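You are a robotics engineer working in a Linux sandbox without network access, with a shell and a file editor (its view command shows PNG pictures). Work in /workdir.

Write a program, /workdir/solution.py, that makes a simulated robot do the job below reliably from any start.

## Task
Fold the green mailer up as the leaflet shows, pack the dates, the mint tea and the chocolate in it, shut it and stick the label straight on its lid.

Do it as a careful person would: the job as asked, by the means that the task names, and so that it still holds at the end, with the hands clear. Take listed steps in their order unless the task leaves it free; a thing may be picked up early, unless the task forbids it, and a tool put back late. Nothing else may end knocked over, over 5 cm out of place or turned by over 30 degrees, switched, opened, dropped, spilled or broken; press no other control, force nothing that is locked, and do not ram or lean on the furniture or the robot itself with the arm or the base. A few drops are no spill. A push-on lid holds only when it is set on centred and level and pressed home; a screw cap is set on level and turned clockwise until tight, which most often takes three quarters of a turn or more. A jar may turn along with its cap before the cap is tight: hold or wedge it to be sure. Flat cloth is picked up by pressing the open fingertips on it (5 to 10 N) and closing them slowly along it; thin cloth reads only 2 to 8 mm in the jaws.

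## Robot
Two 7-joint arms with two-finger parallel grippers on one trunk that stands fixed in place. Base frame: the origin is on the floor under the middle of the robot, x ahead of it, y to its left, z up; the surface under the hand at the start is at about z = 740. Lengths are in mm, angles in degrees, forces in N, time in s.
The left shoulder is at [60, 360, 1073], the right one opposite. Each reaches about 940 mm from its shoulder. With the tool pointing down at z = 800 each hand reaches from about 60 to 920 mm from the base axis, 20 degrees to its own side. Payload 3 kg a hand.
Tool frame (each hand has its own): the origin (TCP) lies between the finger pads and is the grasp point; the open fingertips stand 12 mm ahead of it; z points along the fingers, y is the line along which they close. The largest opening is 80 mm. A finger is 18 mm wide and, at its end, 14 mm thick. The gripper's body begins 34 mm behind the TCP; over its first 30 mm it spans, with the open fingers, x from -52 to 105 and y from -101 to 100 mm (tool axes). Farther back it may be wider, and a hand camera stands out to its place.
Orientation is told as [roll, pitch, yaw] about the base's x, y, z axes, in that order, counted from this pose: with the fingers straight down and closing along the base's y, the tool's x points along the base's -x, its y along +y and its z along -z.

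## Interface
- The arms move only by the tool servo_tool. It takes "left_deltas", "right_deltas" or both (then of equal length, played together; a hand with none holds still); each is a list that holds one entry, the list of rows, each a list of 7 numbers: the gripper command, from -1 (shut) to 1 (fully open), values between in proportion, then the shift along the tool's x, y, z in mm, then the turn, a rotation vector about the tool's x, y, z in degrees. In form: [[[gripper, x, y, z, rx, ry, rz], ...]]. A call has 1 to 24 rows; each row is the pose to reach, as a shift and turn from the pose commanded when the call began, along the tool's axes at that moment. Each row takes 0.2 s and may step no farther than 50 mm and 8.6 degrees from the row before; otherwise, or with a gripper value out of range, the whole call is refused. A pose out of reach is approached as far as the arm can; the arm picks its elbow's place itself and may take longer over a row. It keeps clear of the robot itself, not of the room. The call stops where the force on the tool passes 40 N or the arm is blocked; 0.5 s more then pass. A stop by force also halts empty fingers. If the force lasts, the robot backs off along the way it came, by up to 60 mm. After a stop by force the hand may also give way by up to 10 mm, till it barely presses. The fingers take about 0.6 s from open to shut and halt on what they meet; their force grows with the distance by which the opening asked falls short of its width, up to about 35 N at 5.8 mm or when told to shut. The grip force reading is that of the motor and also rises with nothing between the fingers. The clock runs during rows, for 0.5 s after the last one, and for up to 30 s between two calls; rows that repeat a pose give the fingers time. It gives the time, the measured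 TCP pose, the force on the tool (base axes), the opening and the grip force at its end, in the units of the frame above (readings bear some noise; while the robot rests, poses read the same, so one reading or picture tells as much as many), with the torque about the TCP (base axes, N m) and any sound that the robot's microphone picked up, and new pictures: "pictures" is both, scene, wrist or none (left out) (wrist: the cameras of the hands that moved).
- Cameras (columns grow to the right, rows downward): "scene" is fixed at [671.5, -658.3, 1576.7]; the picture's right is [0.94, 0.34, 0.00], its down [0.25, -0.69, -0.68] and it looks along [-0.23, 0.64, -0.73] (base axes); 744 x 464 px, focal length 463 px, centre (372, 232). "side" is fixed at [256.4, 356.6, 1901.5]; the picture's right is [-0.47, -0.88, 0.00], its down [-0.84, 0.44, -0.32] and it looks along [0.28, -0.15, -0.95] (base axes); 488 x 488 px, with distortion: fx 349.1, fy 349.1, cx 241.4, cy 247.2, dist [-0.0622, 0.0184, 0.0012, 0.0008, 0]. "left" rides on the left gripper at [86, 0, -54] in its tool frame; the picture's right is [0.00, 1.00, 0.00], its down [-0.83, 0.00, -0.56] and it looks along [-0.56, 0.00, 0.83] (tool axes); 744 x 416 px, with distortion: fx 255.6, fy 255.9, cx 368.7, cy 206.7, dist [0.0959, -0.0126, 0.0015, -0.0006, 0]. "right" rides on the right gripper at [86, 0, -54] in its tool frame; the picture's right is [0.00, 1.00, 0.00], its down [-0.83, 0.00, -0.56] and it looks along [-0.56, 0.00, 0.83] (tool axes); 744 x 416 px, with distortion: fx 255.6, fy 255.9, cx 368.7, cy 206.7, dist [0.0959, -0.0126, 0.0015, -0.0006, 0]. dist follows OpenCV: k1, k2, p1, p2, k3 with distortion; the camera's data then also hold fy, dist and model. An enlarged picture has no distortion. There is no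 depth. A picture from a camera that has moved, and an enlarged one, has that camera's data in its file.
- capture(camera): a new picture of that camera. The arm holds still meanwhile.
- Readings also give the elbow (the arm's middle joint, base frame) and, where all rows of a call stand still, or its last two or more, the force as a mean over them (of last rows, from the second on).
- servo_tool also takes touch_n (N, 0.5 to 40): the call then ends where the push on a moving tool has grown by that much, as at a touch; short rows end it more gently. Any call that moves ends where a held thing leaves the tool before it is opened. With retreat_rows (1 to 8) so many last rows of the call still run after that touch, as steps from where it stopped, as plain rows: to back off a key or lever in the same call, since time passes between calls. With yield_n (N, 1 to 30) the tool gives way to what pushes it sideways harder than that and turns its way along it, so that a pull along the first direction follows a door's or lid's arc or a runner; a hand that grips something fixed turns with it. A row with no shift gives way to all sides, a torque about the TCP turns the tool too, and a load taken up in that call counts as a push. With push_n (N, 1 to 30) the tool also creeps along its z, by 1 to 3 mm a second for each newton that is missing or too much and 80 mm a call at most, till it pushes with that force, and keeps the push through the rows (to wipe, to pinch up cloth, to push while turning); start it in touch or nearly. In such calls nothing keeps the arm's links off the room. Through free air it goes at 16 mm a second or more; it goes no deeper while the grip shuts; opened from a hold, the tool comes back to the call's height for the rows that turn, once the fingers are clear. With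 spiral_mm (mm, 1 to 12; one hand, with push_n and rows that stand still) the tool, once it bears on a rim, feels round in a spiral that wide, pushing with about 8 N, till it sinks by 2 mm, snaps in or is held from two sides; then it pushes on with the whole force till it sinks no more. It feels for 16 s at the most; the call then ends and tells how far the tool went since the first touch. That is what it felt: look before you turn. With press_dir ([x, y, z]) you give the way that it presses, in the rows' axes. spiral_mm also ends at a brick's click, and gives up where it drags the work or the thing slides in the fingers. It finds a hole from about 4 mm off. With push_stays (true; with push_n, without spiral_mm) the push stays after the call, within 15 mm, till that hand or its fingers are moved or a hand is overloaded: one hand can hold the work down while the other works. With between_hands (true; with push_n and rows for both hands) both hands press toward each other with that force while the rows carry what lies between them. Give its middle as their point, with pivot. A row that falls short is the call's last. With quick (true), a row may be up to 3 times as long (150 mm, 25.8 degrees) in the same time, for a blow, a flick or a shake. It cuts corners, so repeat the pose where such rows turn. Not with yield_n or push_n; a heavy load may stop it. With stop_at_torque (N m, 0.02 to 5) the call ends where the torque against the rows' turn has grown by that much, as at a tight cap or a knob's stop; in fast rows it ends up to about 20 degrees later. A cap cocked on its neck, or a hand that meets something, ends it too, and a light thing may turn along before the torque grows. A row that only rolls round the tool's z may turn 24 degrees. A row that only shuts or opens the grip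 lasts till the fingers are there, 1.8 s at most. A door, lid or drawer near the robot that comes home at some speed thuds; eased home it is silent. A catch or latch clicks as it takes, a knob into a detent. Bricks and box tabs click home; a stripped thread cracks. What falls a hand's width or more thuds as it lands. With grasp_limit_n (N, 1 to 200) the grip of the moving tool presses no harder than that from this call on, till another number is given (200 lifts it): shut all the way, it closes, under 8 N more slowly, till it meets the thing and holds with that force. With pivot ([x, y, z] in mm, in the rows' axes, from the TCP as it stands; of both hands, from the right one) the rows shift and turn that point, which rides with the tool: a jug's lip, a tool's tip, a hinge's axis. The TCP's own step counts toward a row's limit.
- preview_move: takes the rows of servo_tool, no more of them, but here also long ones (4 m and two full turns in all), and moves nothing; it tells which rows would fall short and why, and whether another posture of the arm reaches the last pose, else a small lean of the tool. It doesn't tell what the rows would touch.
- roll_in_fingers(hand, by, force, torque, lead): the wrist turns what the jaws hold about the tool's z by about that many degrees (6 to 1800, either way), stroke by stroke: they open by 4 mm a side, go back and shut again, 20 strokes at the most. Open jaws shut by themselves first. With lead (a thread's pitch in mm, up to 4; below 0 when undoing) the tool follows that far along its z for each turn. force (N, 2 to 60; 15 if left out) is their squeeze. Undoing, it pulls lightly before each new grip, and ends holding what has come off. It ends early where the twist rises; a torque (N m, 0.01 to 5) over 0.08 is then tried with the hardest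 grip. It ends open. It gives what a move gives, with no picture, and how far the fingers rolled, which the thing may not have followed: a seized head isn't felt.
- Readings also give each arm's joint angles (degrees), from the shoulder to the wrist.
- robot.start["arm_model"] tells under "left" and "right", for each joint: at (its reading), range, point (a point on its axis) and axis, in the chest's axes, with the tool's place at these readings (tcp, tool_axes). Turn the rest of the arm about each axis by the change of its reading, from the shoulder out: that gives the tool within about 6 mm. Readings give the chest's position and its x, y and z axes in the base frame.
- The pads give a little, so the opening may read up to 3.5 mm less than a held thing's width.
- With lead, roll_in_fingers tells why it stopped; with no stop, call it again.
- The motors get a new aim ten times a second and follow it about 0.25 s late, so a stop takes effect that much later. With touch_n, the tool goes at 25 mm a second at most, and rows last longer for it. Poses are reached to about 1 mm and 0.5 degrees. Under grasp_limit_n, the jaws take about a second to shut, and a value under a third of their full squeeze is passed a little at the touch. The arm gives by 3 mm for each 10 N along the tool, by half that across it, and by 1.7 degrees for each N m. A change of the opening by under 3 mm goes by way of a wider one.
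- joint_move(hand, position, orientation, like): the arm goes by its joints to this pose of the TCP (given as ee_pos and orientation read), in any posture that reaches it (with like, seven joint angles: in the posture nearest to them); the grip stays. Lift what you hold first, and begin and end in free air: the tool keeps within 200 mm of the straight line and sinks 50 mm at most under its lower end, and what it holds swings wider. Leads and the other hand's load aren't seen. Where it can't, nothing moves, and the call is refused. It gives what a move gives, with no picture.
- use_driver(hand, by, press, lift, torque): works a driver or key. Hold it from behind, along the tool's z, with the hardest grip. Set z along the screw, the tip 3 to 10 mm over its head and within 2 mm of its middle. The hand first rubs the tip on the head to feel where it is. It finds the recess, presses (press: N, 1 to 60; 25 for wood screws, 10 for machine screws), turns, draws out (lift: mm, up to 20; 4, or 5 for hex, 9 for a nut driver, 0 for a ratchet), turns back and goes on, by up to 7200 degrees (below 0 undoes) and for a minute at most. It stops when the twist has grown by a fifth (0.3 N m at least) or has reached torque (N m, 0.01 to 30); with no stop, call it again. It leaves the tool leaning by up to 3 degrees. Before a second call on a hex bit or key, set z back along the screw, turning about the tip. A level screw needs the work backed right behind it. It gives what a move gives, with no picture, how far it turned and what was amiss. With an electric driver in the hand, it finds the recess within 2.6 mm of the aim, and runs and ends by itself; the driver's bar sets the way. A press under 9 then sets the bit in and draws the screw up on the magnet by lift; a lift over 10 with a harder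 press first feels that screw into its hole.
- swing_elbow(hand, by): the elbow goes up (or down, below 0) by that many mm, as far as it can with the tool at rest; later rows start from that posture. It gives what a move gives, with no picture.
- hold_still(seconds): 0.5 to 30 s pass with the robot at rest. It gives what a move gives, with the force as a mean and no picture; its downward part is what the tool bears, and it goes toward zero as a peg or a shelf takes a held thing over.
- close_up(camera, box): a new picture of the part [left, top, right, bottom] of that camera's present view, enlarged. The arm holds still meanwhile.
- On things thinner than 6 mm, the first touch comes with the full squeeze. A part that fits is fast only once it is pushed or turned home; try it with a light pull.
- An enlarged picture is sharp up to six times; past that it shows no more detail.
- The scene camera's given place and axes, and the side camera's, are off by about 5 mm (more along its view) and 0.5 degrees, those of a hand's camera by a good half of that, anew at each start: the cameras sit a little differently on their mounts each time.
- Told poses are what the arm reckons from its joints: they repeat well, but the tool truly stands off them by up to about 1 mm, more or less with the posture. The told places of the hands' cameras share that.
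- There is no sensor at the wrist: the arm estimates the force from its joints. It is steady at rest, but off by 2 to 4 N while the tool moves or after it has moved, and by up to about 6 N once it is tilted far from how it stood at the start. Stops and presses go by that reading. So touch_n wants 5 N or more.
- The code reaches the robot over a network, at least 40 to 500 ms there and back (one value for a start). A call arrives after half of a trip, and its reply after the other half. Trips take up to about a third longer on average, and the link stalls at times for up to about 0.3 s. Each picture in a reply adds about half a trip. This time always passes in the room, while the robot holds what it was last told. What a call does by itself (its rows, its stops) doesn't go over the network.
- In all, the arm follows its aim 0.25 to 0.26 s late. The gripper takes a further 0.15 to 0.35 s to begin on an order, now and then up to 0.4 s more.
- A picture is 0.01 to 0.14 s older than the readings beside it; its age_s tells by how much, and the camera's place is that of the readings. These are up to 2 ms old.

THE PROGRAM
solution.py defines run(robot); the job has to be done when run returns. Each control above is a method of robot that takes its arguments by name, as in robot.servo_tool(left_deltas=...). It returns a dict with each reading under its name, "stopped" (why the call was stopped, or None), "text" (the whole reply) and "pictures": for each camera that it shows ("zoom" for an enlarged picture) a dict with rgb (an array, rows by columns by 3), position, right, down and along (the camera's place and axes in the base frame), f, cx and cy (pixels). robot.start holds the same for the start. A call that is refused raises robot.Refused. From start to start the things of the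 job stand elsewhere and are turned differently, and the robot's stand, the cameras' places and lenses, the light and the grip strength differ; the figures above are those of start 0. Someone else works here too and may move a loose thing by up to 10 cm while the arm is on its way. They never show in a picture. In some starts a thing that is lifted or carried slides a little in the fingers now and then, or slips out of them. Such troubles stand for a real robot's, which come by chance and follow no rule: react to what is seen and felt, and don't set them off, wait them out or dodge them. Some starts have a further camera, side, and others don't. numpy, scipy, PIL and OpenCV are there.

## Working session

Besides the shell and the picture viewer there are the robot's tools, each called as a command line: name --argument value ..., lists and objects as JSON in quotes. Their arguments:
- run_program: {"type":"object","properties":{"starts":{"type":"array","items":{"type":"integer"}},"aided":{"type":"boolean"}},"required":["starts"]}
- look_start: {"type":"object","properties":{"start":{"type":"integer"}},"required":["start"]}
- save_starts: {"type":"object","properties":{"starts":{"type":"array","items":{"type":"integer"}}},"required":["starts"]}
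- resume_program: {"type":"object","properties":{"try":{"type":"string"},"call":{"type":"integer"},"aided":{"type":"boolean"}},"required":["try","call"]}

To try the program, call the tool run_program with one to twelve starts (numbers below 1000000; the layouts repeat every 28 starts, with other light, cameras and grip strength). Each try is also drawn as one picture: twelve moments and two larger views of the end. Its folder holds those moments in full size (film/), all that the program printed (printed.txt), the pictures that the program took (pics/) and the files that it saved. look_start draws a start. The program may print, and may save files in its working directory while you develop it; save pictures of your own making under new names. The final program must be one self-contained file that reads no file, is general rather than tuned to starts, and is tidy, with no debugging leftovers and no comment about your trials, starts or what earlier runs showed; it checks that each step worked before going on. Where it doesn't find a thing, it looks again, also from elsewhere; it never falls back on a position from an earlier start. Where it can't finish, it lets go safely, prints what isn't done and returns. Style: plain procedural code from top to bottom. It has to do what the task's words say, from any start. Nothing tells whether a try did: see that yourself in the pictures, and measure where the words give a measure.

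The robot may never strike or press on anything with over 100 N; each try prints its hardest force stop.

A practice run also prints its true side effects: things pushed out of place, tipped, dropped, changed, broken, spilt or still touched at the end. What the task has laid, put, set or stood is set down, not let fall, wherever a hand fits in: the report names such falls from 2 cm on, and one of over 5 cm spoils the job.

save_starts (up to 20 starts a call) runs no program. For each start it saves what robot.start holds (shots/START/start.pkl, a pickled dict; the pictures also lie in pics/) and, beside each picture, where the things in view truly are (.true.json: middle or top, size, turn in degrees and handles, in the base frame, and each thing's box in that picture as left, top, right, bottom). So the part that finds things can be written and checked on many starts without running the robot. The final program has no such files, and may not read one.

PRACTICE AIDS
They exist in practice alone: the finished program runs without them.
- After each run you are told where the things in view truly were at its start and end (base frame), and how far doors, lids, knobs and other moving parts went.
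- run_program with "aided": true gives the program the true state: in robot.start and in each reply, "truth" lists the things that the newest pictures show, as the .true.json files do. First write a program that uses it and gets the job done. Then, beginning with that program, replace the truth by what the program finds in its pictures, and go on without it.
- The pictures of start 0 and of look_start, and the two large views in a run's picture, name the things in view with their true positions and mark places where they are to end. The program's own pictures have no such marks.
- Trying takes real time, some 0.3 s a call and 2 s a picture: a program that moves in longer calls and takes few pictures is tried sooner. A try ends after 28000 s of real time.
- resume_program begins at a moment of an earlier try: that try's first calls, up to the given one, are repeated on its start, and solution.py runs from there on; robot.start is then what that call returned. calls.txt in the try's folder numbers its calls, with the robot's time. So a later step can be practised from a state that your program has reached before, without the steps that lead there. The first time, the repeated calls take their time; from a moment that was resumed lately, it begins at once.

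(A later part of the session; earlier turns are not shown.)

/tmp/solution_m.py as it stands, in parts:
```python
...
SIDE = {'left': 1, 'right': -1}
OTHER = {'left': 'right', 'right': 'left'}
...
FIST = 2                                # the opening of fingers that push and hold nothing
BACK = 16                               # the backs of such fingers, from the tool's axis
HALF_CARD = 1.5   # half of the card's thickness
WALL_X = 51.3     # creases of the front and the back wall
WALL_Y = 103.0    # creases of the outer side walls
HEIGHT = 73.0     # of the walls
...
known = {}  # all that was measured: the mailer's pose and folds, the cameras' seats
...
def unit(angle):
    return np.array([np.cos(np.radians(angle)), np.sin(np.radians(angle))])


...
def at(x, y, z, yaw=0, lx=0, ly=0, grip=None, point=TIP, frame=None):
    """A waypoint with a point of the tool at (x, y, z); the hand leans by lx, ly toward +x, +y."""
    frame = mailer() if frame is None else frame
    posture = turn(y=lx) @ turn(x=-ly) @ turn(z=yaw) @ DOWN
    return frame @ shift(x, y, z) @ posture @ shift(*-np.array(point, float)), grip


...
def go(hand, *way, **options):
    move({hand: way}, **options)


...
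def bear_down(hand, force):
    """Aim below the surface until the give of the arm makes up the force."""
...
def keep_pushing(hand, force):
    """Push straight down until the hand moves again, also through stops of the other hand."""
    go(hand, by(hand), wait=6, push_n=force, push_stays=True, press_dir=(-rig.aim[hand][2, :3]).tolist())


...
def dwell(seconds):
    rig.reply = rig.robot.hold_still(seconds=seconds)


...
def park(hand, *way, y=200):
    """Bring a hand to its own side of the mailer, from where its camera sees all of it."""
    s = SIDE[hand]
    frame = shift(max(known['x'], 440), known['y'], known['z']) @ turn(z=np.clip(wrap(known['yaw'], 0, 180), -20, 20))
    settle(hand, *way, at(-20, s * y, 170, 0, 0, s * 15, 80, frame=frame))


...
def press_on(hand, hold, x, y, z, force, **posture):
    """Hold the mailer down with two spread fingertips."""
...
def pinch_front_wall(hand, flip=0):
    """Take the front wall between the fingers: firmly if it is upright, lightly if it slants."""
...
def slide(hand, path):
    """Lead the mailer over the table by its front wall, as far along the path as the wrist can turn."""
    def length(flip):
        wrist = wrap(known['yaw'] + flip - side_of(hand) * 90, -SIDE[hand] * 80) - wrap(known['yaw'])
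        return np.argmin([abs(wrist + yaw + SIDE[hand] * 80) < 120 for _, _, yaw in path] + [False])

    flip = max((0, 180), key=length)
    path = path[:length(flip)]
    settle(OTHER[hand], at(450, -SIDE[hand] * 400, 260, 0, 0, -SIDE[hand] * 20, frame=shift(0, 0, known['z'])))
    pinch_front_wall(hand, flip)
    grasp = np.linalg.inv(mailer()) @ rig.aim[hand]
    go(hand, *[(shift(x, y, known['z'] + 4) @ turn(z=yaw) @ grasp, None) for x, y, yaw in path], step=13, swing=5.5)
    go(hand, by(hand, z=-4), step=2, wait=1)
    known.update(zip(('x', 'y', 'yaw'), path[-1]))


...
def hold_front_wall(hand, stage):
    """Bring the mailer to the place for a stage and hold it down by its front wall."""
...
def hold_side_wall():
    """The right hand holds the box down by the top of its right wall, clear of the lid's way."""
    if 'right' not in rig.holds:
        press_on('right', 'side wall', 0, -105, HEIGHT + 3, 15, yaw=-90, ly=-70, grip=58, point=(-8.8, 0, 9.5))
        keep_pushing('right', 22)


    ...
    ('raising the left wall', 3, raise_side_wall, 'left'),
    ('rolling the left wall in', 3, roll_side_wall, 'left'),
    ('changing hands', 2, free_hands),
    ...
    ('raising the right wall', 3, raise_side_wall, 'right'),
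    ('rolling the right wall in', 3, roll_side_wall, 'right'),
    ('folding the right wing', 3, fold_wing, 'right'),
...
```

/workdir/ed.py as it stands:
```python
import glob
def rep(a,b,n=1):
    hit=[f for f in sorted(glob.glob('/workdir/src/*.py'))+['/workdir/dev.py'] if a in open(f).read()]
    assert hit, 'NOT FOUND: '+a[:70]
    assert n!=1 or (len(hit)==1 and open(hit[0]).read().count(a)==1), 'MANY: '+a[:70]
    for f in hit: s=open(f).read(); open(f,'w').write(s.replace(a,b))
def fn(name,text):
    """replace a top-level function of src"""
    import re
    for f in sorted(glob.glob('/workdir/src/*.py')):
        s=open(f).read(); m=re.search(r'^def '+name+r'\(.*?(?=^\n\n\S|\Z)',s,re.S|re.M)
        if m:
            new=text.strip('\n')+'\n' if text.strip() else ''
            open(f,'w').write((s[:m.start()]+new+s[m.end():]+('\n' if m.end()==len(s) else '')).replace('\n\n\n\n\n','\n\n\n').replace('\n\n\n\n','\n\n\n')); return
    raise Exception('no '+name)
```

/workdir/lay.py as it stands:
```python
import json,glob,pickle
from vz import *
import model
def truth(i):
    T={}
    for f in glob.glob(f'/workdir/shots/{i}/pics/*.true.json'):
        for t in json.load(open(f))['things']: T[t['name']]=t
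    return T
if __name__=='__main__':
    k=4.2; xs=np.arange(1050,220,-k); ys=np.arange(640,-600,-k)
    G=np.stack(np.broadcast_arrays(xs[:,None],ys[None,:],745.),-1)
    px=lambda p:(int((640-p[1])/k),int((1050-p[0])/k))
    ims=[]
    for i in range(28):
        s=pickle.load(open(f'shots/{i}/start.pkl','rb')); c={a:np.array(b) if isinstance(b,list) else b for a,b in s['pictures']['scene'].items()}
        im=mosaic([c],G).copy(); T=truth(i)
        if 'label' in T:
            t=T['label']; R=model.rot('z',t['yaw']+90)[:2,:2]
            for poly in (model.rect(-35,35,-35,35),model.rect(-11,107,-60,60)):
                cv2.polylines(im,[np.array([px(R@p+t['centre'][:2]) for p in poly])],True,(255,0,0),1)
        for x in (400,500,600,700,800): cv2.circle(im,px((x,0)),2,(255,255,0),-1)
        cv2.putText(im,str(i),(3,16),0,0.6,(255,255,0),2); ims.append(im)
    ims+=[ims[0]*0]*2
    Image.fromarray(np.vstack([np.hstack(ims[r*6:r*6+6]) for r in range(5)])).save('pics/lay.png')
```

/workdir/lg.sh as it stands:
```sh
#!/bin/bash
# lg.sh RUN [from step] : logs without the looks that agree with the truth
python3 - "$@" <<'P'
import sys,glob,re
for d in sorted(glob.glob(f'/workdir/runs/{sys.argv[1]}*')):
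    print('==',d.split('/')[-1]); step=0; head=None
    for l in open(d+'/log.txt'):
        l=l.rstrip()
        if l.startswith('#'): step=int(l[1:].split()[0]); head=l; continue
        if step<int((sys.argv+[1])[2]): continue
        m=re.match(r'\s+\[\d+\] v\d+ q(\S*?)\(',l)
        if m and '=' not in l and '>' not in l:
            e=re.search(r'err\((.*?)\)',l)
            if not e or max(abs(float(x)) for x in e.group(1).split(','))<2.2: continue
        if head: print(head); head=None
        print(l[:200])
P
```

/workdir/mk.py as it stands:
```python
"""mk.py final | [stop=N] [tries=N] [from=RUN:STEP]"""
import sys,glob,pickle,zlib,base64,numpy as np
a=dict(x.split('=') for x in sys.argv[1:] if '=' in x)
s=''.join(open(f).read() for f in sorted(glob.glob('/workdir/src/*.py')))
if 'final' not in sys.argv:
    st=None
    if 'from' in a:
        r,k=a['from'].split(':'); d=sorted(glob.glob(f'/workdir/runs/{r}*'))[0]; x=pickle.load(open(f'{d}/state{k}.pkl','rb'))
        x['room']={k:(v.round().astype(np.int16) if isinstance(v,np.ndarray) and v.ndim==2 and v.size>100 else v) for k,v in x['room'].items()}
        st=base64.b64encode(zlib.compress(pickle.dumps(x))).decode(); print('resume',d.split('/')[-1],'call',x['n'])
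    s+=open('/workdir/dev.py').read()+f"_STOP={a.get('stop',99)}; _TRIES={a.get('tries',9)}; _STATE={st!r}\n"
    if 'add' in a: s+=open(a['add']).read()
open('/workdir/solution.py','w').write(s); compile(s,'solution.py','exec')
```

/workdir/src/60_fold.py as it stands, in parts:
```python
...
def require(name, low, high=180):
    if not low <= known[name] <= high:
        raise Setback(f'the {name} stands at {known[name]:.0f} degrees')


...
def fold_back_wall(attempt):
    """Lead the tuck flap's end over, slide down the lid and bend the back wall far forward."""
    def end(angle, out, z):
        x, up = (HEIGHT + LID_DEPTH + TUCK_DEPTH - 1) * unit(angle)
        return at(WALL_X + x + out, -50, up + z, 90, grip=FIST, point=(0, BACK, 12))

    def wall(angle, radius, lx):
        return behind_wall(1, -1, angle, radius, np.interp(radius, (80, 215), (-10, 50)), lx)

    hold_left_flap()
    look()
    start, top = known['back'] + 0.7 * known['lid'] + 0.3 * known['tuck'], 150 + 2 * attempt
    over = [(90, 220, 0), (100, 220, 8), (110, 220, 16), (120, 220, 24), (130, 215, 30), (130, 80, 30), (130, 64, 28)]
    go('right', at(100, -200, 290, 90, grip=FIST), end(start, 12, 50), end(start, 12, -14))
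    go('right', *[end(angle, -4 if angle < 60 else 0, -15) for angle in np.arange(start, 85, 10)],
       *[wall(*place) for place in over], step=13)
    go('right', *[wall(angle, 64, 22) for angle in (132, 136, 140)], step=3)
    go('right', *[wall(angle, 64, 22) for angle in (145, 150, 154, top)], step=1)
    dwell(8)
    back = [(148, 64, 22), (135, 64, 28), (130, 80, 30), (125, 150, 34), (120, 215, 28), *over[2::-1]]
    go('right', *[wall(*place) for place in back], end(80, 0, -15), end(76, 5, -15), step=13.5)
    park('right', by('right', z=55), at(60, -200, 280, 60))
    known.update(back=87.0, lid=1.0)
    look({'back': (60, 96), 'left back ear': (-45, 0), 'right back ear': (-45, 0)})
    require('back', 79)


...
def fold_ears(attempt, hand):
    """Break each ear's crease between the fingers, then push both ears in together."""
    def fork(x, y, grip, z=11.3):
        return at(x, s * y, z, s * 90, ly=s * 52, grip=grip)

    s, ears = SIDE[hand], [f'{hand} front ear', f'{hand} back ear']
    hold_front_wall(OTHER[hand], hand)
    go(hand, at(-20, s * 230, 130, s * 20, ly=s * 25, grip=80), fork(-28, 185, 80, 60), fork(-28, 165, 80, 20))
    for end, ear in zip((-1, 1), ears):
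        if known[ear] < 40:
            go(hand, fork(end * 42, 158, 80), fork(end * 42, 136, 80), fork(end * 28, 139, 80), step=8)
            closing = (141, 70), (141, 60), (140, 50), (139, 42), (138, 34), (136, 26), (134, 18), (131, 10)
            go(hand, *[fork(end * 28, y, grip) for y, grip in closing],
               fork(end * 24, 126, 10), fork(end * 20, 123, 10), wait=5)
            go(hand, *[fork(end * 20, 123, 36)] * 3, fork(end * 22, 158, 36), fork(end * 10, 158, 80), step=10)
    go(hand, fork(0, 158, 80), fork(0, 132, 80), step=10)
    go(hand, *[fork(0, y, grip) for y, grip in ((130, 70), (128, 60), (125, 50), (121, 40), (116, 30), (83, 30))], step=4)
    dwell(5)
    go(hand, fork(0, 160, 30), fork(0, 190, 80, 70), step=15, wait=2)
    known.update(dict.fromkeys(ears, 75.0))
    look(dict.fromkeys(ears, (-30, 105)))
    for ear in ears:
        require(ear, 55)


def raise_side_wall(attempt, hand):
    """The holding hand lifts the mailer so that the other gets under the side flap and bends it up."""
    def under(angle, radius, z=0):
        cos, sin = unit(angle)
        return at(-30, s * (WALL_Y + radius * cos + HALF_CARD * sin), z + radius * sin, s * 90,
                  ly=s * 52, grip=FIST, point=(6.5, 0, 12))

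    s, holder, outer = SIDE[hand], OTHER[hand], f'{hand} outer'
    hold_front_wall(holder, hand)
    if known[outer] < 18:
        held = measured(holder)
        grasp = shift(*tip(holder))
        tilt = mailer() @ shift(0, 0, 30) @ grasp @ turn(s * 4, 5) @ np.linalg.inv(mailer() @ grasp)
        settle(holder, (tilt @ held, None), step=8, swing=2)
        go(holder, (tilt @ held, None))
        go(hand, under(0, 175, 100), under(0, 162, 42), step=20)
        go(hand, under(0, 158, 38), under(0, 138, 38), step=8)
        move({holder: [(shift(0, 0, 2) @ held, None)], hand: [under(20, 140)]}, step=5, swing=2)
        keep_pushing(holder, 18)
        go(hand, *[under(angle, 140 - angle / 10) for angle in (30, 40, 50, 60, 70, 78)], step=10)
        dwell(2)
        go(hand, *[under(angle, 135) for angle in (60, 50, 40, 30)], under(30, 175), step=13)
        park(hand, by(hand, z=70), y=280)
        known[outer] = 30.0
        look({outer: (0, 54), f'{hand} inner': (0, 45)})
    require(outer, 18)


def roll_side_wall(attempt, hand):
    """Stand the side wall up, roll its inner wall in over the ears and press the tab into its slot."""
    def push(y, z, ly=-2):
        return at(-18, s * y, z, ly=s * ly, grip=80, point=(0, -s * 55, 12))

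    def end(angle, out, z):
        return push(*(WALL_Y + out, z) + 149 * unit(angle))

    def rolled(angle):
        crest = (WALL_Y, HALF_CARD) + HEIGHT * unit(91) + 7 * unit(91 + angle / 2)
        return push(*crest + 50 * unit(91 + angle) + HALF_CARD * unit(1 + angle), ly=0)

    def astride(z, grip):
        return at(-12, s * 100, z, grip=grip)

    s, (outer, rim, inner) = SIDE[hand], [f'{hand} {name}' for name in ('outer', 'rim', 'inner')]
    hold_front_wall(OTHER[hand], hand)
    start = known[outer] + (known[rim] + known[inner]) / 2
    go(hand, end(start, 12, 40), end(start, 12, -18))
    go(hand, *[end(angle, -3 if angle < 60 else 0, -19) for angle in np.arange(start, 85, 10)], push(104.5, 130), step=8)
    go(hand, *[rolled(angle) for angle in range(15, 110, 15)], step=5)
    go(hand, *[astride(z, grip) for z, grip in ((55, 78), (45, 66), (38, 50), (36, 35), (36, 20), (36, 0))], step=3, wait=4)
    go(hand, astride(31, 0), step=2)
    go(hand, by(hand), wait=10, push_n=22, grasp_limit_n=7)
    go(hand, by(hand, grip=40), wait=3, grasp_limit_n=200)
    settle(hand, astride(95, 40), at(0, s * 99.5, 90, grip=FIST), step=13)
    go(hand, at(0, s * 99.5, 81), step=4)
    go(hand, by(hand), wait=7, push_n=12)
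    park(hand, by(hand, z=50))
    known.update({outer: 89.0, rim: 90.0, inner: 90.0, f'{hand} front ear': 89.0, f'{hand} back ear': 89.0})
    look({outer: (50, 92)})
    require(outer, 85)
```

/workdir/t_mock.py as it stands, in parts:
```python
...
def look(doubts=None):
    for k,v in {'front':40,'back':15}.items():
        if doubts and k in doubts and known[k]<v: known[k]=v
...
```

run_program --starts '[5,24,2]' --aided true

```text
start 5: the program ran to its end; ended at 420 s after 172 calls; force stops 0; side effects: none; picture: runs/067_start5/film.png
truly, at the start (base frame, mm): green mailer middle [445.0, 16.0, 741.0], turned -88.0 degrees; dates middle [592.0, 603.0, 757.0], turned -13.0 degrees; green mailer inside top [449.0, 16.0, 743.0], turned -88.0 degrees; mint tea middle [573.0, 520.0, 757.0], turned -13.0 degrees; chocolate middle [553.0, 438.0, 757.0], turned -13.0 degrees; label middle [482.0, -319.0, 815.0], turned -104.0 degrees; green mailer back wall middle [533.0, 19.0, 741.0], turned to -0.0 degrees (shut 90.0, open 0.0); green mailer lid middle [619.0, 22.0, 741.0], turned to -0.0 degrees (shut 90.0, open 0.0); green mailer right back ear middle [535.0, -104.0, 741.0], turned to 0.0 degrees (shut 90.0, open 0.0); green mailer right lid wing middle [622.0, -97.0, 741.0], turned to 0.0 degrees (shut 90.0, open 0.0); green mailer left back ear middle [527.0, 142.0, 741.0], turned to 0.0 degrees (shut 90.0, open 0.0); green mailer right outer wall middle [449.0, -124.0, 741.0], turned to -0.0 degrees (shut 90.0, open 0.0); green mailer left lid wing middle [614.0, 141.0, 741.0], turned to 0.0 degrees (shut 90.0, open 0.0); green mailer front wall middle [357.0, 13.0, 741.0], turned to -0.0 degrees (shut 90.0, open 0.0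); green mailer left outer wall middle [440.0, 156.0, 741.0], turned to -0.0 degrees (shut 90.0, open 0.0); green mailer tuck flap middle [702.0, 25.0, 741.0], turned to -0.0 degrees (shut 90.0, open 0.0)
truly, at the end (base frame, mm): green mailer middle [476.0, 33.0, 741.0], turned -91.0 degrees; dates middle [592.0, 603.0, 757.0], turned -13.0 degrees; green mailer inside top [480.0, 33.0, 743.0], turned -91.0 degrees; mint tea middle [573.0, 520.0, 757.0], turned -13.0 degrees; chocolate middle [553.0, 438.0, 757.0], turned -13.0 degrees; label middle [482.0, -319.0, 815.0], turned -104.0 degrees; green mailer left inner wall middle [477.0, 155.0, 820.0], turned to 67.9 degrees (shut 90.0, open 0.0); green mailer left wall top middle [478.0, 185.0, 800.0], turned to 34.4 degrees (shut 90.0, open 0.0); green mailer right lid wing middle [549.0, -86.0, 861.0], turned to 4.8 degrees (shut 90.0, open 0.0); green mailer left lid wing middle [554.0, 151.0, 861.0], turned to -0.0 degrees (shut 90.0, open 0.0); green mailer right front ear middle [417.0, -89.0, 776.0], turned to -5.7 degrees (shut 90.0, open 0.0); green mailer left outer wall middle [477.0, 161.0, 769.0], turned to 48.3 degrees (shut 90.0, open 0.0); green mailer left front ear middle [444.0, 137.0, 779.0], turned to 81.4 degrees (shut 90.0, open 0.0); green mailer right inner wall middle [474.0, -186.0, 742.0], turned to 0.0 degrees (shut 90.0, open 0.0); green mailer right wall top middle [475.0, -147.0, 742.0], turned to 0.0 degrees (shut 90.0, open 0.0); green mailer left back ear middle [514.0, 138.0, 780.0], turned to 77.4 degrees (shut 90.0, open 0.0)
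truly, parts that move: green mailer back wall turns from 90 (shut) to 0 (open) degrees: -0 at the start, -0 to 146.9 on the way, 78 at the end; green mailer lid turns from 90 (shut) to 0 (open) degrees: -0 at the start, -0.7 to 13.9 on the way, 0.7 at the end; green mailer right back ear turns from 90 (shut) to 0 (open) degrees: 0 at the start, -25.2 to 0 on the way, -9.6 at the end; green mailer right lid wing turns from 90 (shut) to 0 (open) degrees: 0 at the start, 0 to 17.5 on the way, 4.8 at the end; green mailer left back ear turns from 90 (shut) to 0 (open) degrees: 0 at the start, -25.2 to 133.1 on the way, 77.4 at the end; green mailer right outer wall turns from 90 (shut) to 0 (open) degrees: -0 at the start, -0 to 3.5 on the way, 0.3 at the end; green mailer left lid wing turns from 90 (shut) to 0 (open) degrees: 0 at the start, 0 to 0 on the way, -0 at the end; green mailer front wall turns from 90 (shut) to 0 (open) degrees: -0 at the start, -0 to 144.6 on the way, 83.2 at the end

start 24: the program ran to its end; ended at 448 s after 212 calls; force stops 3, the hardest at 48 N; side effects: none; picture: runs/067_start24/film.png
truly, at the start (base frame, mm): green mailer middle [406.0, -34.0, 741.0], turned -116.0 degrees; dates middle [592.0, 343.0, 757.0], turned -110.0 degrees; green mailer inside top [410.0, -35.0, 743.0], turned -116.0 degrees; mint tea middle [512.0, 373.0, 757.0], turned -110.0 degrees; chocolate middle [432.0, 402.0, 757.0], turned -110.0 degrees; label middle [453.0, -409.0, 815.0], turned -117.0 degrees; beige work board middle [512.0, 373.0, 744.0], turned -110.0 degrees; green mailer lid middle [563.0, -111.0, 741.0], turned to -0.0 degrees (shut 90.0, open 0.0); green mailer back wall middle [486.0, -73.0, 741.0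], turned to -0.0 degrees (shut 90.0, open 0.0); green mailer right lid wing middle [510.0, -217.0, 741.0], turned to 0.0 degrees (shut 90.0, open 0.0); green mailer tuck flap middle [637.0, -147.0, 741.0], turned to -0.0 degrees (shut 90.0, open 0.0); green mailer right back ear middle [430.0, -182.0, 741.0], turned to 0.0 degrees (shut 90.0, open 0.0); green mailer left inner wall middle [503.0, 163.0, 741.0], turned to 0.0 degrees (shut 90.0, open 0.0); green mailer left lid wing middle [615.0, -4.0, 741.0], turned to 0.0 degrees (shut 90.0, open 0.0); green mailer left wall top middle [486.0, 128.0, 741.0], turned to 0.0 degrees (shut 90.0, open 0.0); green mailer left back ear middle [538.0, 38.0, 741.0], turned to 0.0 degrees (shut 90.0, open 0.0)
truly, at the end (base frame, mm): green mailer middle [464.0, -51.0, 741.0], turned -95.0 degrees; dates middle [592.0, 343.0, 757.0], turned -110.0 degrees; green mailer inside top [468.0, -51.0, 743.0], turned -95.0 degrees; mint tea middle [512.0, 373.0, 757.0], turned -110.0 degrees; chocolate middle [432.0, 402.0, 757.0], turned -110.0 degrees; label middle [453.0, -409.0, 815.0], turned -117.0 degrees; green mailer left inner wall middle [475.0, 83.0, 823.0], turned to 5.2 degrees (shut 90.0, open 0.0); green mailer right lid wing middle [542.0, -177.0, 858.0], turned to 6.8 degrees (shut 90.0, open 0.0); green mailer left wall top middle [477.0, 106.0, 792.0], turned to 81.3 degrees (shut 90.0, open 0.0); green mailer right front ear middle [397.0, -168.0, 776.0], turned to -5.4 degrees (shut 90.0, open 0.0); green mailer left lid wing middle [566.0, 60.0, 857.0], turned to 0.1 degrees (shut 90.0, open 0.0); green mailer left outer wall middle [475.0, 80.0, 765.0], turned to 40.2 degrees (shut 90.0, open 0.0); green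 mailer right wall top middle [448.0, -230.0, 742.0], turned to 0.1 degrees (shut 90.0, open 0.0); green mailer right back ear middle [519.0, -178.0, 773.0], turned to -9.2 degrees (shut 90.0, open 0.0); green mailer right inner wall middle [445.0, -269.0, 742.0], turned to 0.0 degrees (shut 90.0, open 0.0); green mailer right outer wall middle [452.0, -190.0, 741.0], turned to -0.0 degrees (shut 90.0, open 0.0)
truly, parts that move: green mailer lid turns from 90 (shut) to 0 (open) degrees: -0 at the start, -0.6 to 13.9 on the way, 0.3 at the end; green mailer back wall turns from 90 (shut) to 0 (open) degrees: -0 at the start, -0 to 146.5 on the way, 70.5 at the end; green mailer right lid wing turns from 90 (shut) to 0 (open) degrees: 0 at the start, 0 to 20.5 on the way, 6.8 at the end; green mailer tuck flap turns from 90 (shut) to 0 (open) degrees: -0 at the start, -0 to 5.6 on the way, 1.1 at the end; green mailer right back ear turns from 90 (shut) to 0 (open) degrees: 0 at the start, -24.3 to 0.4 on the way, -9.2 at the end; green mailer left inner wall turns from 90 (shut) to 0 (open) degrees: 0 at the start, -61.8 to 114.2 on the way, 5.2 at the end; green mailer left lid wing turns from 90 (shut) to 0 (open) degrees: 0 at the start, 0 to 0.2 on the way, 0.1 at the end; green mailer left wall top turns from 90 (shut) to 0 (open) degrees: 0 at the start, -0.6 to 149.9 on the way, 81.3 at the end

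start 2: the program ran to its end; ended at 577 s after 243 calls; force stops 2, the hardest at 46 N; side effects: none; picture: runs/067_start2/film.png
truly, at the start (base frame, mm): green mailer middle [564.0, 95.0, 741.0], turned -60.0 degrees; dates middle [707.0, 394.0, 757.0], turned -106.0 degrees; green mailer inside top [568.0, 97.0, 743.0], turned -60.0 degrees; mint tea middle [626.0, 418.0, 757.0], turned -106.0 degrees; chocolate middle [544.0, 443.0, 757.0], turned -106.0 degrees; label middle [609.0, -311.0, 815.0], turned -73.0 degrees; green mailer right front ear middle [551.0, -55.0, 741.0], turned to -0.0 degrees (shut 90.0, open 0.0); green mailer right outer wall middle [634.0, -26.0, 741.0], turned to -0.0 degrees (shut 90.0, open 0.0); green mailer front wall middle [488.0, 51.0, 741.0], turned to -0.0 degrees (shut 90.0, open 0.0); green mailer right wall top middle [654.0, -61.0, 741.0], turned to 0.0 degrees (shut 90.0, open 0.0); green mailer right inner wall middle [674.0, -95.0, 741.0], turned to 0.0 degrees (shut 90.0, open 0.0); green mailer right back ear middle [701.0, 32.0, 741.0], turned to 0.0 degrees (shut 90.0, open 0.0); green mailer left inner wall middle [455.0, 284.0, 741.0], turned to 0.0 degrees (shut 90.0, open 0.0); green mailer back wall middle [641.0, 139.0, 741.0], turned to -0.0 degrees (shut 90.0, open 0.0); green mailer left wall top middle [475.0, 251.0, 741.0], turned to 0.0 degrees (shut 90.0, open 0.0); green mailer left front ear middle [428.0, 158.0, 741.0], turned to -0.0 degrees (shut 90.0, open 0.0)
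truly, at the end (base frame, mm): green mailer middle [545.0, 30.0, 741.0], turned -92.0 degrees; dates middle [707.0, 394.0, 757.0], turned -106.0 degrees; green mailer inside top [549.0, 29.0, 743.0], turned -92.0 degrees; mint tea middle [626.0, 418.0, 757.0], turned -106.0 degrees; chocolate middle [544.0, 443.0, 757.0], turned -106.0 degrees; label middle [609.0, -311.0, 815.0], turned -73.0 degrees; green mailer left inner wall middle [549.0, 157.0, 831.0], turned to -5.6 degrees (shut 90.0, open 0.0); green mailer left wall top middle [549.0, 179.0, 799.0], turned to 80.9 degrees (shut 90.0, open 0.0); green mailer right lid wing middle [618.0, -91.0, 861.0], turned to 6.7 degrees (shut 90.0, open 0.0); green mailer left lid wing middle [628.0, 146.0, 860.0], turned to 0.0 degrees (shut 90.0, open 0.0); green mailer right front ear middle [486.0, -92.0, 776.0], turned to -3.9 degrees (shut 90.0, open 0.0); green mailer left outer wall middle [549.0, 157.0, 769.0], turned to 48.7 degrees (shut 90.0, open 0.0); green mailer left front ear middle [516.0, 134.0, 778.0], turned to 81.8 degrees (shut 90.0, open 0.0); green mailer right inner wall middle [539.0, -189.0, 742.0], turned to 0.2 degrees (shut 90.0, open 0.0); green mailer right wall top middle [540.0, -150.0, 742.0], turned to 0.3 degrees (shut 90.0, open 0.0); green mailer left back ear middle [586.0, 133.0, 781.0], turned to 77.4 degrees (shut 90.0, open 0.0)
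truly, parts that move: green mailer right front ear turns from 90 (shut) to 0 (open) degrees: -0 at the start, -15.9 to -0 on the way, -3.9 at the end; green mailer right outer wall turns from 90 (shut) to 0 (open) degrees: -0 at the start, -0 to 3.3 on the way, 0.1 at the end; green mailer front wall turns from 90 (shut) to 0 (open) degrees: -0 at the start, -0 to 143.8 on the way, 85.1 at the end; green mailer right wall top turns from 90 (shut) to 0 (open) degrees: 0 at the start, 0 to 0.3 on the way, 0.3 at the end; green mailer right inner wall turns from 90 (shut) to 0 (open) degrees: 0 at the start, 0 to 0.3 on the way, 0.2 at the end; green mailer right back ear turns from 90 (shut) to 0 (open) degrees: 0 at the start, -25.2 to 0.1 on the way, -8.4 at the end; green mailer left inner wall turns from 90 (shut) to 0 (open) degrees: 0 at the start, -61.6 to 113 on the way, -5.6 at the end; green mailer back wall turns from 90 (shut) to 0 (open) degrees: -0 at the start, -0 to 146.9 on the way, 76.7 at the end
```

```bash
cd /workdir; ./lg.sh 067 1 | cut -c1-170
```

```text
== 067_start2
#1 [13] t=22 raising the front wall
  [33] v13 q.98(491) (569,96,31) err(-0.2,-0.9,-0.2) F=39
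  T F=39
#2 [34] t=69 raising the back wall
  [48] v17 q.99(426) (504,31,1) err(-0.5,-0.7,0.4) F=39
  [62] v21 q.99(453) (518,30,1) err(-0.4,-0.7,-0.1) F=39
  [78] v27 q.97(146) (518,29,0) err(-0.2,-0.9,0.3) B=15/12 L=-5
  [82] v29 q.98(479) (518,29,0) err(-1.9,-0.5,0.3) tilt12 B=12
  T B=12 RW=7
#3 [83] t=179 folding the back wall
  [97] v33 q.98(469) (520,25,-19) err(-1.4,-0.7,0.3) tilt13 F=41
  [119] v39 q.98(235) (518,28,-19) err(-0.3,0.5,-0.4) B=86 LBE=-13/-11 RBE=-16/-11
  T B=147 LBE=-11 RBE=-11
#4 [120] t=276 folding the front wall
  [129] v41 q.98(302) (523,26,-18) err(0.9,0.0,-0.4) F=85 LFE=-4/-4 RFE=-4/-4
  T F=85 B=87 LFE=-4 RFE=-4
#6 [135] t=314 folding the left ears
  [160] v49 q.89(148 B)>.89(148 B) (532,28,-0) err(0.1,-1.9,-0.4) LFE=81/81 LBE=77/78
  T B=82 LFE=81 LBE=78
#7 [161] t=378 raising the left wall
  ![167] ['raise_side_wall:994', 'keep_pushing:216'] stopped in row 2 (right hand): FORCE at 40 N
Setback in raising the left wall: stopped in row 2 (right hand): FORCE at 40 N
  T B=78 LO=13 LR=7 LI=12
  [198] v57 q.93(253) (542,30,-1) err(0.6,-0.6,0.3) LO=34 LI=8/7
  T LBE=84 LO=35 LR=1 LI=7 RBE=-8
#8 [199] t=456 rolling the left wall in
  [212] v59 q.75(191 B LFE LBE LI)>.79(178 LFE LO LR) (543,31,-1) err(1.1,-0.5,0.1) LO=50 LI=90/66
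Setback in rolling the left wall in: the left outer stands at 50 degrees
  T LFE=84 LBE=80 LO=55 LR=36 LI=66
  [221] v61 q.83(469 B LBE LR LI)>.86(455 LR LI) (542,31,-1) err(0.5,-0.7,0.4) LFE=89/82 LBE=89/77 LI=90/66
  [224] v63 q.80(279 B LFE LBE LI)>.84(293 RFE) (542,32,-1) err(0.2,-0.0,0.1) F=105/85
  [230] v65 q.79(172) (543,31,-1) err(-0.0,-0.6,-0.0) F=106/88
  ![234] ['roll_side_wall:1025'] stopped in row 12 (left hand): FORCE at 46 N
Setback in rolling the left wall in: stopped in row 12 (left hand): FORCE at 46 N
  T LO=52 LR=148 LI=-62
  T LBE=77 LO=49 LR=81 LI=-6
Not done: rolling the left wall in; changing hands
END t= 576.4
== 067_start24
#1 [13] t=18 raising the front wall
  ![25] ['raise_front_wall:880', 'lift_by_edge:855'] stopped in row 13 (left hand): FORCE at 40 N
Setback in raising the front wall: stopped in row 13 (left hand): FORCE at 40 N
  T F=15
  [34] v13 q.97(411 LFE)>.99(420) (415,-39,-28) err(0.4,-0.7,-0.2)
  [54] v19 q.99(436) (420,-40,-29) err(-0.4,-0.1,-0.0) F=40
  T F=40
#2 [55] t=100 raising the back wall
  [69] v23 q.99(445) (455,-28,-5) err(-0.3,-1.2,0.0) F=40
  [86] v29 q.97(148) (455,-30,-5) err(-1.1,-1.8,-0.5) B=15/11 L=-5
  [90] v31 q.97(483) (455,-29,-5) err(-1.6,-1.1,-0.5) tilt12 B=11
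  T B=12 RW=7
#3 [91] t=170 folding the back wall
  [112] v37 q.94(219) (454,-28,-6) err(-0.4,0.4,-0.1) B=86 LBE=-13/-11 RBE=-14/-11
  T B=146 LBE=-11 RBE=-11
#4 [113] t=228 folding the front wall
  [122] v39 q.96(288) (459,-28,-5) err(0.2,0.8,-0.1) F=85 LFE=-5/-6 RFE=-5/-6
  T F=85 B=86 LFE=-6 RFE=-6
#6 [128] t=263 folding the left ears
  ![140] ['fold_ears:963'] stopped in row 12 (left hand): the held thing left the tool
  ![144] ['fold_ears:963'] stopped in row 15 (left hand): the held thing left the tool
  [152] v47 q.92(155) (464,-32,-7) err(1.1,-1.2,0.1) LFE=84/84 LBE=72/72
  T B=81 LFE=84 LBE=72
#7 [153] t=314 raising the left wall
  [165] v49 q.96(244) (463,-31,-6) err(-0.1,-1.9,0.0) LO=35 LI=4/1
  T B=74 LBE=84 LO=37
#8 [166] t=342 rolling the left wall in
  [179] v51 q.77(203 B LBE LI)>.95(191) (463,-30,-6) err(0.1,-2.0,0.1) LO=51 LI=90/65
Setback in rolling the left wall in: the left outer stands at 51 degrees
  T B=71 LBE=76 LO=56 LR=36 LI=65
  [188] v53 q.82(468 B LBE LR LI)>.90(479 LI) (461,-28,-5) err(0.5,0.1,-0.4) LFE=89/84 LBE=36/72 LI=92/65
  [191] v55 q.78(237 B LFE)>.79(244 LFE) (462,-29,-5) err(0.7,-0.8,-0.3) LI=92/65
  [197] v57 q.90(177 LFE)>.78(184 RFE) (463,-29,-6) err(0.6,-0.4,-0.5) LI=92/65
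  ![201] ['roll_side_wall:1025'] stopped in row 11 (left hand): FORCE at 48 N
Setback in rolling the left wall in: stopped in row 11 (left hand): FORCE at 48 N
  T LBE=73 LR=150 LI=-62
  ![204] ['clear_away:1463', 'clear_away:1359', 'let_go:737'] stopped in row 1 (left hand): FORCE at 40 N
  T LFE=80 LO=40 LR=81 LI=5
Not done: rolling the left wall in; changing hands
END t= 448.1
== 067_start5
#1 [13] t=22 raising the front wall
  [32] v13 q.98(510) (448,17,3) err(-1.3,0.8,-0.4) F=40
  T F=39
#2 [33] t=67 raising the back wall
  [49] v19 q.97(148) (447,16,2) err(-0.7,0.0,-0.0) B=13/11 L=-3
  [53] v21 q.97(466) (448,16,2) err(-2.4,0.4,-0.0) tilt12 B=12
  T B=12 RW=5
#3 [54] t=110 folding the back wall
  [57] v23 q.97(359) (447,17,2) err(-2.5,0.5,-0.1) tilt12
  [76] v27 q.96(218) (445,16,1) err(-1.4,0.3,0.1) B=87 LBE=-14/-11 RBE=-12/-11
  T B=87 LBE=-11 RBE=-11
#4 [77] t=174 folding the front wall
  [86] v29 q.96(294) (452,16,2) err(0.5,0.5,0.4) F=85 LFE=-5/-6 RFE=-6/-6
  T F=85 LFE=-6 RFE=-6
#6 [92] t=212 folding the left ears
  [96] v33 q.87(264 B)>.87(263 B) (449,16,2) err(-0.5,-0.3,0.2)
  [117] v37 q.97(156) (471,30,-1) err(-1.2,-1.2,0.3) LFE=82/81 LBE=77/78
  T B=83 LFE=81 LBE=78
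#7 [118] t=276 raising the left wall
  [130] v39 q.97(251) (472,31,-0) err(-0.5,-1.4,-0.5) LO=35 LI=4/1
  T B=78 LBE=85 LO=37
#8 [131] t=307 rolling the left wall in
  [144] v41 q.78(200 B LFE LBE LI)>.86(189 LR) (474,32,-1) err(-0.1,-1.1,-0.5) LO=49 LI=90/68
Setback in rolling the left wall in: the left outer stands at 49 degrees
  T LBE=78 LO=53 LR=34 LI=68
  [153] v43 q.83(467 B LBE LR LI)>.86(460 LBE LR LI) (474,33,-0) err(0.1,0.1,-0.2) LFE=89/82 LBE=89/78 LI=90/68
  [156] v45 q.75(263 B LFE LBE LI)>.75(263 B LFE LBE LI)>.74(248 LFE LO LR) (474,32,-0) err(-0.1,-0.7,-0.3) LI=90/68
  [162] v47 q.78(199 B LBE LI)>.81(186 LO LR) (475,32,-0) err(0.1,-0.8,-0.3) LI=90/68
  ![163] ['roll_side_wall:1022'] ['left hand OOR: row 5 (row 5: the arm would meet the other arm; short by 12.0 mm and 1.0 degrees)']
Setback in rolling the left wall in: a pose is out of reach
  T LO=48
Not done: rolling the left wall in; changing hands
END t= 419.4
```

```bash
cd /workdir; python3 tr.py 067_start5 102 142 | cut -c1-165; cat exp/e22.py | cut -c1-220 | head -30; grep -n "def roll" -A16 exp/ops.py | cut -c1-220
```

```text
102 park:727 box(470,31,0) R(-53,-61,52)g3 F(-2,-6,17)
105 fold_ears:958 box(471,31,0) L(-28,164,20)g80 R(-54,-61,52)g3 F(-2,-2,18)
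106 fold_ears:961 L(-29,138,11)g80 R(-54,-61,52)g3 F(-1,-3,18)
107 fold_ears:963 box(472,30,-1) L(-23,127,12)g13 F(-0,10,3) R(-54,-61,52)g3 F(-2,-7,17) LFE=49 FW=87
108 fold_ears:965 L(-14,158,12)g80 R(-54,-61,52)g3 F(-1,-10,19) LFE=24
109 fold_ears:961 L(25,139,11)g80 R(-54,-61,52)g3 F(1,-8,18)
110 fold_ears:963 box(473,30,-1) L(15,125,11)g11 R(-54,-61,52)g3 F(0,-5,17) LBE=60 BW=88
111 fold_ears:965 box(472,30,-1) L(6,158,11)g80 R(-54,-61,52)g3 F(-1,-5,19) LBE=29 BW=87
112 fold_ears:966 box(472,31,-1) L(-3,132,11)g80 R(-53,-62,52)g3 F(-1,-5,18) LBE=31 LFE=25
113 fold_ears:967 box(472,30,-1) L(-3,84,12)g30 R(-53,-61,52)g3 F(1,-5,18) LBE=133 LFE=139 BW=86
114 dwell:228 R(-54,-61,52)g3 F(1,-5,18)
115 fold_ears:969 box(472,31,-1) L(-5,189,70)g80 R(-53,-62,52)g3 F(1,-3,19) LBE=78 LFE=81 BW=83
119 raise_side_wall:989 box(466,35,0,z18,t11) L(5,185,70)g80 R(-50,-65,74)g3 ROW=4 BW=82 FW=81
120 raise_side_wall:990 box(467,35,-1,z21,t14) L(0,185,70)g80 R(-49,-65,81)g3 ROW=3 BW=81 FW=78
121 raise_side_wall:991 L(-27,263,37)g1 R(-48,-65,81)g3 RBE=-10
122 raise_side_wall:992 box(467,33,-1,z21,t14) L(-27,244,34)g1 F(0,5,0) R(-49,-65,80)g3 F(1,-6,0) LIW=2 LWT=2 LOW=3
123 raise_side_wall:993 box(473,30,-1,z1,t1) L(-33,239,43)g1 R(-54,-61,53)g3 LIW=7 LWT=8 LOW=15 ROW=1 BW=80 FW=86
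124 keep_pushing:216 box(473,31,-1) L(-34,238,43)g1 R(-54,-61,52)g3 F(-2,-5,19) FW=87
125 raise_side_wall:995 box(473,31,0) L(-30,135,124)g1 R(-55,-60,52)g3 F(-3,-7,17) LOW=73 LBE=84 LFE=87 BW=78
126 dwell:228 L(-30,135,125)g1 R(-55,-60,52)g3 F(0,-6,17) LIW=6 LWT=7 LOW=74 LBE=85
127 raise_side_wall:997 L(-29,259,82)g1 LIW=1 LWT=1 LOW=37
128 park:727 box(473,32,0) R(-54,-61,52)g3 F(2,-6,17) LFE=81
132 roll_side_wall:1022 L(-16,287,75)g80 R(-54,-61,52)g3 F(-0,-7,18)
133 roll_side_wall:1023 box(474,31,-1) L(-21,159,132)g80 R(-54,-61,52)g3 F(-1,-5,18) LIW=8 LWT=9 LOW=83 LBE=87 ROW=0 LFE=88 BW=77
134 roll_side_wall:1024 box(474,31,0) L(-19,102,67)g80 R(-55,-60,52)g3 F(-2,-4,18) LIW=50 LWT=59 LOW=90 LBE=90 LFE=90
135 roll_side_wall:1025 box(474,32,0) L(-13,100,36)g9 R(-55,-61,52)g3 F(-2,-6,19) LIW=112 LWT=68 BW=78
136 roll_side_wall:1026 L(-13,100,36)g9 F(-2,5,16) R(-55,-61,52)g3 F(2,-6,16) LIW=113 LWT=67
137 roll_side_wall:1027 L(-12,100,32)g10 F(-3,5,19) R(-55,-61,52)g3 F(1,-4,19) LIW=116 LWT=62 FW=86
138 roll_side_wall:1028 L(-13,100,33)g40 R(-55,-61,52)g3 F(-1,-3,16) LIW=104 LWT=56 LOW=89 LBE=89 LFE=89
139 roll_side_wall:1029 box(474,33,0) L(-2,96,82)g2 R(-55,-61,52)g3 F(-4,-5,19) LIW=78 LWT=37 LOW=52 LBE=78 LFE=83
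140 roll_side_wall:1030 L(-1,97,82)g3 F(-1,-3,4) R(-55,-61,52)g3 F(-3,-4,18) LFE=84
141 roll_side_wall:1031 box(475,33,0) L(-2,96,81)g3 F(-7,-3,13) R(-56,-61,52)g3 F(0,-3,18) LIW=82 LWT=34 LOW=53
142 park:727 box(474,33,0) R(-55,-61,52)g3 F(-1,-4,18) LIW=68
def run(robot):
    begin(robot); frame_truth(); s=-1; h=nm(s); k=nm(-s)
    move(**{k:P(-60,-s*120,140,s*90,g=50)})
    holdP(-s); carry(-s,470,200,0)
    ears(s); roll(s)
72:def roll(s):
73-    h=nm(s); frame_truth()
74-    def F(u,z,ly=-2,g=80): return P(-18,s*u,z,0,ly=s*ly,g=g,at=(0,-s*55,12))
75-    k=nm(-s)
76-    def A(a,r,z=0): return P(-30,s*(103+r*cs(a)[0]+1.5*cs(a)[1]),z+r*cs(a)[1],s*90,ly=s*52,g=0,at=(6.5,0,12))
77-    move(**{k:Pin(-s,30,8)},v=8); st('lifted')
78-    move(**{h:[A(0,175,60),A(0,160,22),A(0,156,15),A(0,140,15)]},v=10); st('under'); snap('u')
79-    move(**{k:Pin(-s,0),h:A(14,140)},v=6); bear(k,18); st('down')
80-    for aa in ((20,30,40),(50,60,70,78)):
81-        move(**{h:[A(a,140-a/10) for a in aa]},v=10); st(f'{aa[-1]}')
82-    dwell(2)
83-    move(**{h:[A(a,135) for a in (60,50,40,30)]+[A(30,175)]},v=13); st('rest')
84-    move(**{h:[rel(h,dz=70),P(-18,s*300,160,0,g=80)]}); frame_truth()
85-    a0=ang(h+' outer wall') if not S['mock'] else 28
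86-    def E(a,out,z): return F(103+149*cs(a)[0]+out,149*cs(a)[1]+z)
87-    move(**{h:[E(a0,12,40),E(a0,12,-18)]})
88-    move(**{h:[E(a,-3 if a<60 else 0,-19) for a in np.arange(a0,85,10)]+[F(104.5,130)]},v=8); st('90'); allang(); snap('a')
```

```bash
cd /workdir && python3 - <<'P'
from ed import *
rep('''also through stops of the other hand."""
''','''also through stops of the other hand."""
    bear_down(hand, 0.7 * force)
''')
rep("""        press_on('right', 'side wall', 0, -105, HEIGHT + 3, 15, yaw=-90, ly=-70, grip=58, point=(-8.8, 0, 9.5))
""","""        press_on('right', 'side wall', 0, -105, HEIGHT + 3, 0, yaw=-90, ly=-70, grip=58, point=(-8.8, 0, 9.5))
""")
rep("wait=6, push_n=force, push_stays","wait=4, push_n=force, push_stays")
rep("""(116, 30), (83, 30))], step=4)
    dwell(5)
    go(hand, fork(0, 160, 30),""","""(116, 30), (83, 30))], step=4)
    go(hand, *[fork(0, 83, grip) for grip in (34, 38, 42, 46 + attempt)])
    dwell(5)
    go(hand, *[fork(0, 83, 30)] * 3, fork(0, 160, 30),""")
rep("""    go(hand, fork(0, 158, 80), fork(0, 132, 80), step=10)
""","""    go(hand, fork(0, 185, 80, 50), step=13, wait=2)
    look(dict.fromkeys(ears, (-30, 105)))
    go(hand, fork(0, 158, 80), fork(0, 132, 80), step=10)
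""")
rep("known.update(dict.fromkeys(ears, 75.0))","known.update(dict.fromkeys(ears, 88.0))")
rep("require(ear, 55)","require(ear, 75)")
rep("150 + 2 * attempt","152 + 2 * attempt")
rep("""    pinch_front_wall(hand, flip)
    grasp""","""    pinch_front_wall(hand, flip)
    look({'front': (known['front'] - 9, 93)})
    grasp""")
rep('''def roll_side_wall(attempt, hand):''','''def square_back_wall(attempt, hand):
    """Nudge the lid forward by its wing; the ear of a leaning back wall would be in the inner wall's way."""
    def behind_wing(angle, y=134, above=0):
        x, z = (WALL_X + HALF_CARD, above) + 118 * unit(angle)
        return at(x, s * y, z, s * 90, ly=s * 52, grip=FIST, point=(0, s * BACK, 12))

    s = SIDE[hand]
    hold_front_wall(OTHER[hand], hand)
    if known['back'] < 86:
        start = known['back'] - 7
        go(hand, behind_wing(start, 190, 60), behind_wing(start), step=20)
        go(hand, behind_wing(96 + attempt), step=4, wait=3)
        go(hand, behind_wing(85), behind_wing(85, 190, 60), step=13)
        park(hand, y=280)
        look({'back': (69, 93)})
    require('back', 84)


def roll_side_wall(attempt, hand):''')
rep("""    def rolled(angle):
        crest = (WALL_Y, HALF_CARD) + HEIGHT * unit(91) + 7 * unit(91 + angle / 2)
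        return push(*crest + 50 * unit(91 + angle) + HALF_CARD * unit(1 + angle), ly=0)
""","""    def rolled(curl, angle=91, above=0):
        crest = (WALL_Y, HALF_CARD + above) + HEIGHT * unit(angle) + 7 * unit(angle + curl / 2)
        return push(*crest + 50 * unit(angle + curl) + HALF_CARD * unit(angle + curl - 90), ly=0)
""")
rep("""    start = known[outer] + (known[rim] + known[inner]) / 2
    go(hand, end(start, 12, 40), end(start, 12, -18))
    go(hand, *[end(angle, -3 if angle < 60 else 0, -19) for angle in np.arange(start, 85, 10)], push(104.5, 130), step=8)
    go(hand, *[rolled(angle) for angle in range(15, 110, 15)], step=5)
""","""    curl = known[rim] + known[inner]
    if known[outer] + curl < 90:
        start = known[outer] + curl / 2
        go(hand, end(start, 12, 40), end(start, 12, -18))
        go(hand, *[end(angle, -3 if angle < 60 else 0, -19) for angle in np.arange(start, 85, 10)], push(104.5, 130), step=8)
    else:
        go(hand, rolled(curl - 15, known[outer], 60), rolled(curl - 15, known[outer]), step=25)
        go(hand, *[rolled(min(curl + 15, 120), angle) for angle in np.linspace(known[outer], 91, 6)], step=4)
    go(hand, *[rolled(angle) for angle in np.linspace(min(curl + 15, 105), 105, 7)], step=5)
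""")
rep("look({outer: (0, 54), f'{hand} inner': (0, 45)})","look({outer: (0, 54), f'{hand} inner': (0, 45), 'back': (69, 93)})")
rep("look({outer: (50, 92)})","look({outer: (41, 92), rim: (0, 93)})")
rep("    ('rolling the left wall in',","    ('squaring the back wall', 3, square_back_wall, 'left'),\n    ('rolling the left wall in',")
rep("    ('rolling the right wall in',","    ('squaring the back wall', 3, square_back_wall, 'right'),\n    ('rolling the right wall in',")
P
python3 t_mock.py 5 11 | cut -c1-130; python3 mk.py from=067_start5:6 tries=2
```

```text
left 470,30,0 | calls 83 time 263
   raise_front_wall arms l5b l7 9.3 882/857
   fold_ears box cam LLW l 0.1 963
   roll_side_wall arms body blk 8.0 1053
   roll_side_wall box blk L l 3.8 1058
resume 067_start5 call 92
```

resume_program --try "067_start5" --call 92 --aided true

```text
start 5: the program ran to its end; ended at 1020 s after 298 calls; force stops 1, the hardest at 40 N; side effects: none; picture: runs/068_start5/film.png
truly, at the start (base frame, mm): green mailer middle [445.0, 16.0, 741.0], turned -88.0 degrees; dates middle [592.0, 603.0, 757.0], turned -13.0 degrees; green mailer inside top [449.0, 16.0, 743.0], turned -88.0 degrees; mint tea middle [573.0, 520.0, 757.0], turned -13.0 degrees; chocolate middle [553.0, 438.0, 757.0], turned -13.0 degrees; label middle [482.0, -319.0, 815.0], turned -104.0 degrees; green mailer back wall middle [533.0, 19.0, 741.0], turned to -0.0 degrees (shut 90.0, open 0.0); green mailer lid middle [619.0, 22.0, 741.0], turned to -0.0 degrees (shut 90.0, open 0.0); green mailer right back ear middle [535.0, -104.0, 741.0], turned to 0.0 degrees (shut 90.0, open 0.0); green mailer right lid wing middle [622.0, -97.0, 741.0], turned to 0.0 degrees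 (shut 90.0, open 0.0); green mailer left back ear middle [527.0, 142.0, 741.0], turned to 0.0 degrees (shut 90.0, open 0.0); green mailer right outer wall middle [449.0, -124.0, 741.0], turned to -0.0 degrees (shut 90.0, open 0.0); green mailer left lid wing middle [614.0, 141.0, 741.0], turned to 0.0 degrees (shut 90.0, open 0.0); green mailer front wall middle [357.0, 13.0, 741.0], turned to -0.0 degrees (shut 90.0, open 0.0); green mailer left outer wall middle [440.0, 156.0, 741.0], turned to -0.0 degrees (shut 90.0, open 0.0); green mailer tuck flap middle [702.0, 25.0, 741.0], turned to -0.0 degrees (shut 90.0, open 0.0)
truly, at the end (base frame, mm): green mailer middle [471.0, 26.0, 741.0], turned -90.0 degrees; dates middle [472.0, 28.0, 751.0], turned -90.0 degrees; green mailer inside top [475.0, 26.0, 743.0], turned -90.0 degrees; mint tea middle [573.0, 516.0, 756.0], turned -12.0 degrees; chocolate middle [565.0, 470.0, 757.0], turned -10.0 degrees; label middle [482.0, -319.0, 815.0], turned -104.0 degrees; green mailer right wall top middle [471.0, -75.0, 814.0], turned to 94.7 degrees (shut 90.0, open 0.0); green mailer left wall top middle [470.0, 126.0, 815.0], turned to 86.4 degrees (shut 90.0, open 0.0); green mailer right lid wing middle [559.0, -64.0, 861.0], turned to 94.9 degrees (shut 90.0, open 0.0); green mailer left lid wing middle [558.0, 116.0, 861.0], turned to 94.6 degrees (shut 90.0, open 0.0); green mailer right outer wall middle [471.0, -78.0, 778.0], turned to 89.6 degrees (shut 90.0, open 0.0); green mailer left outer wall middle [470.0, 129.0, 778.0], turned to 89.6 degrees (shut 90.0, open 0.0); green mailer right front ear middle [441.0, -75.0, 777.0], turned to 89.4 degrees (shut 90.0, open 0.0); green mailer left front ear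 middle [440.0, 126.0, 777.0], turned to 89.4 degrees (shut 90.0, open 0.0); green mailer right inner wall middle [471.0, -71.0, 778.0], turned to 84.7 degrees (shut 90.0, open 0.0); green mailer left inner wall middle [470.0, 122.0, 779.0], turned to 93.0 degrees (shut 90.0, open 0.0)
truly, parts that move: green mailer back wall turns from 90 (shut) to 0 (open) degrees: -0 at the start, -0 to 146.9 on the way, 84.9 at the end; green mailer lid turns from 90 (shut) to 0 (open) degrees: -0 at the start, -94.3 to 13.9 on the way, -56 at the end; green mailer right back ear turns from 90 (shut) to 0 (open) degrees: 0 at the start, -25.2 to 150.3 on the way, 89.4 at the end; green mailer right lid wing turns from 90 (shut) to 0 (open) degrees: 0 at the start, 0 to 160.3 on the way, 94.9 at the end; green mailer left back ear turns from 90 (shut) to 0 (open) degrees: 0 at the start, -25.2 to 145.7 on the way, 89.4 at the end; green mailer right outer wall turns from 90 (shut) to 0 (open) degrees: -0 at the start, -0 to 90.4 on the way, 89.6 at the end; green mailer left lid wing turns from 90 (shut) to 0 (open) degrees: 0 at the start, -4.9 to 161.9 on the way, 94.6 at the end; green mailer front wall turns from 90 (shut) to 0 (open) degrees: -0 at the start, -0 to 144.6 on the way, 87.6 at the end
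```

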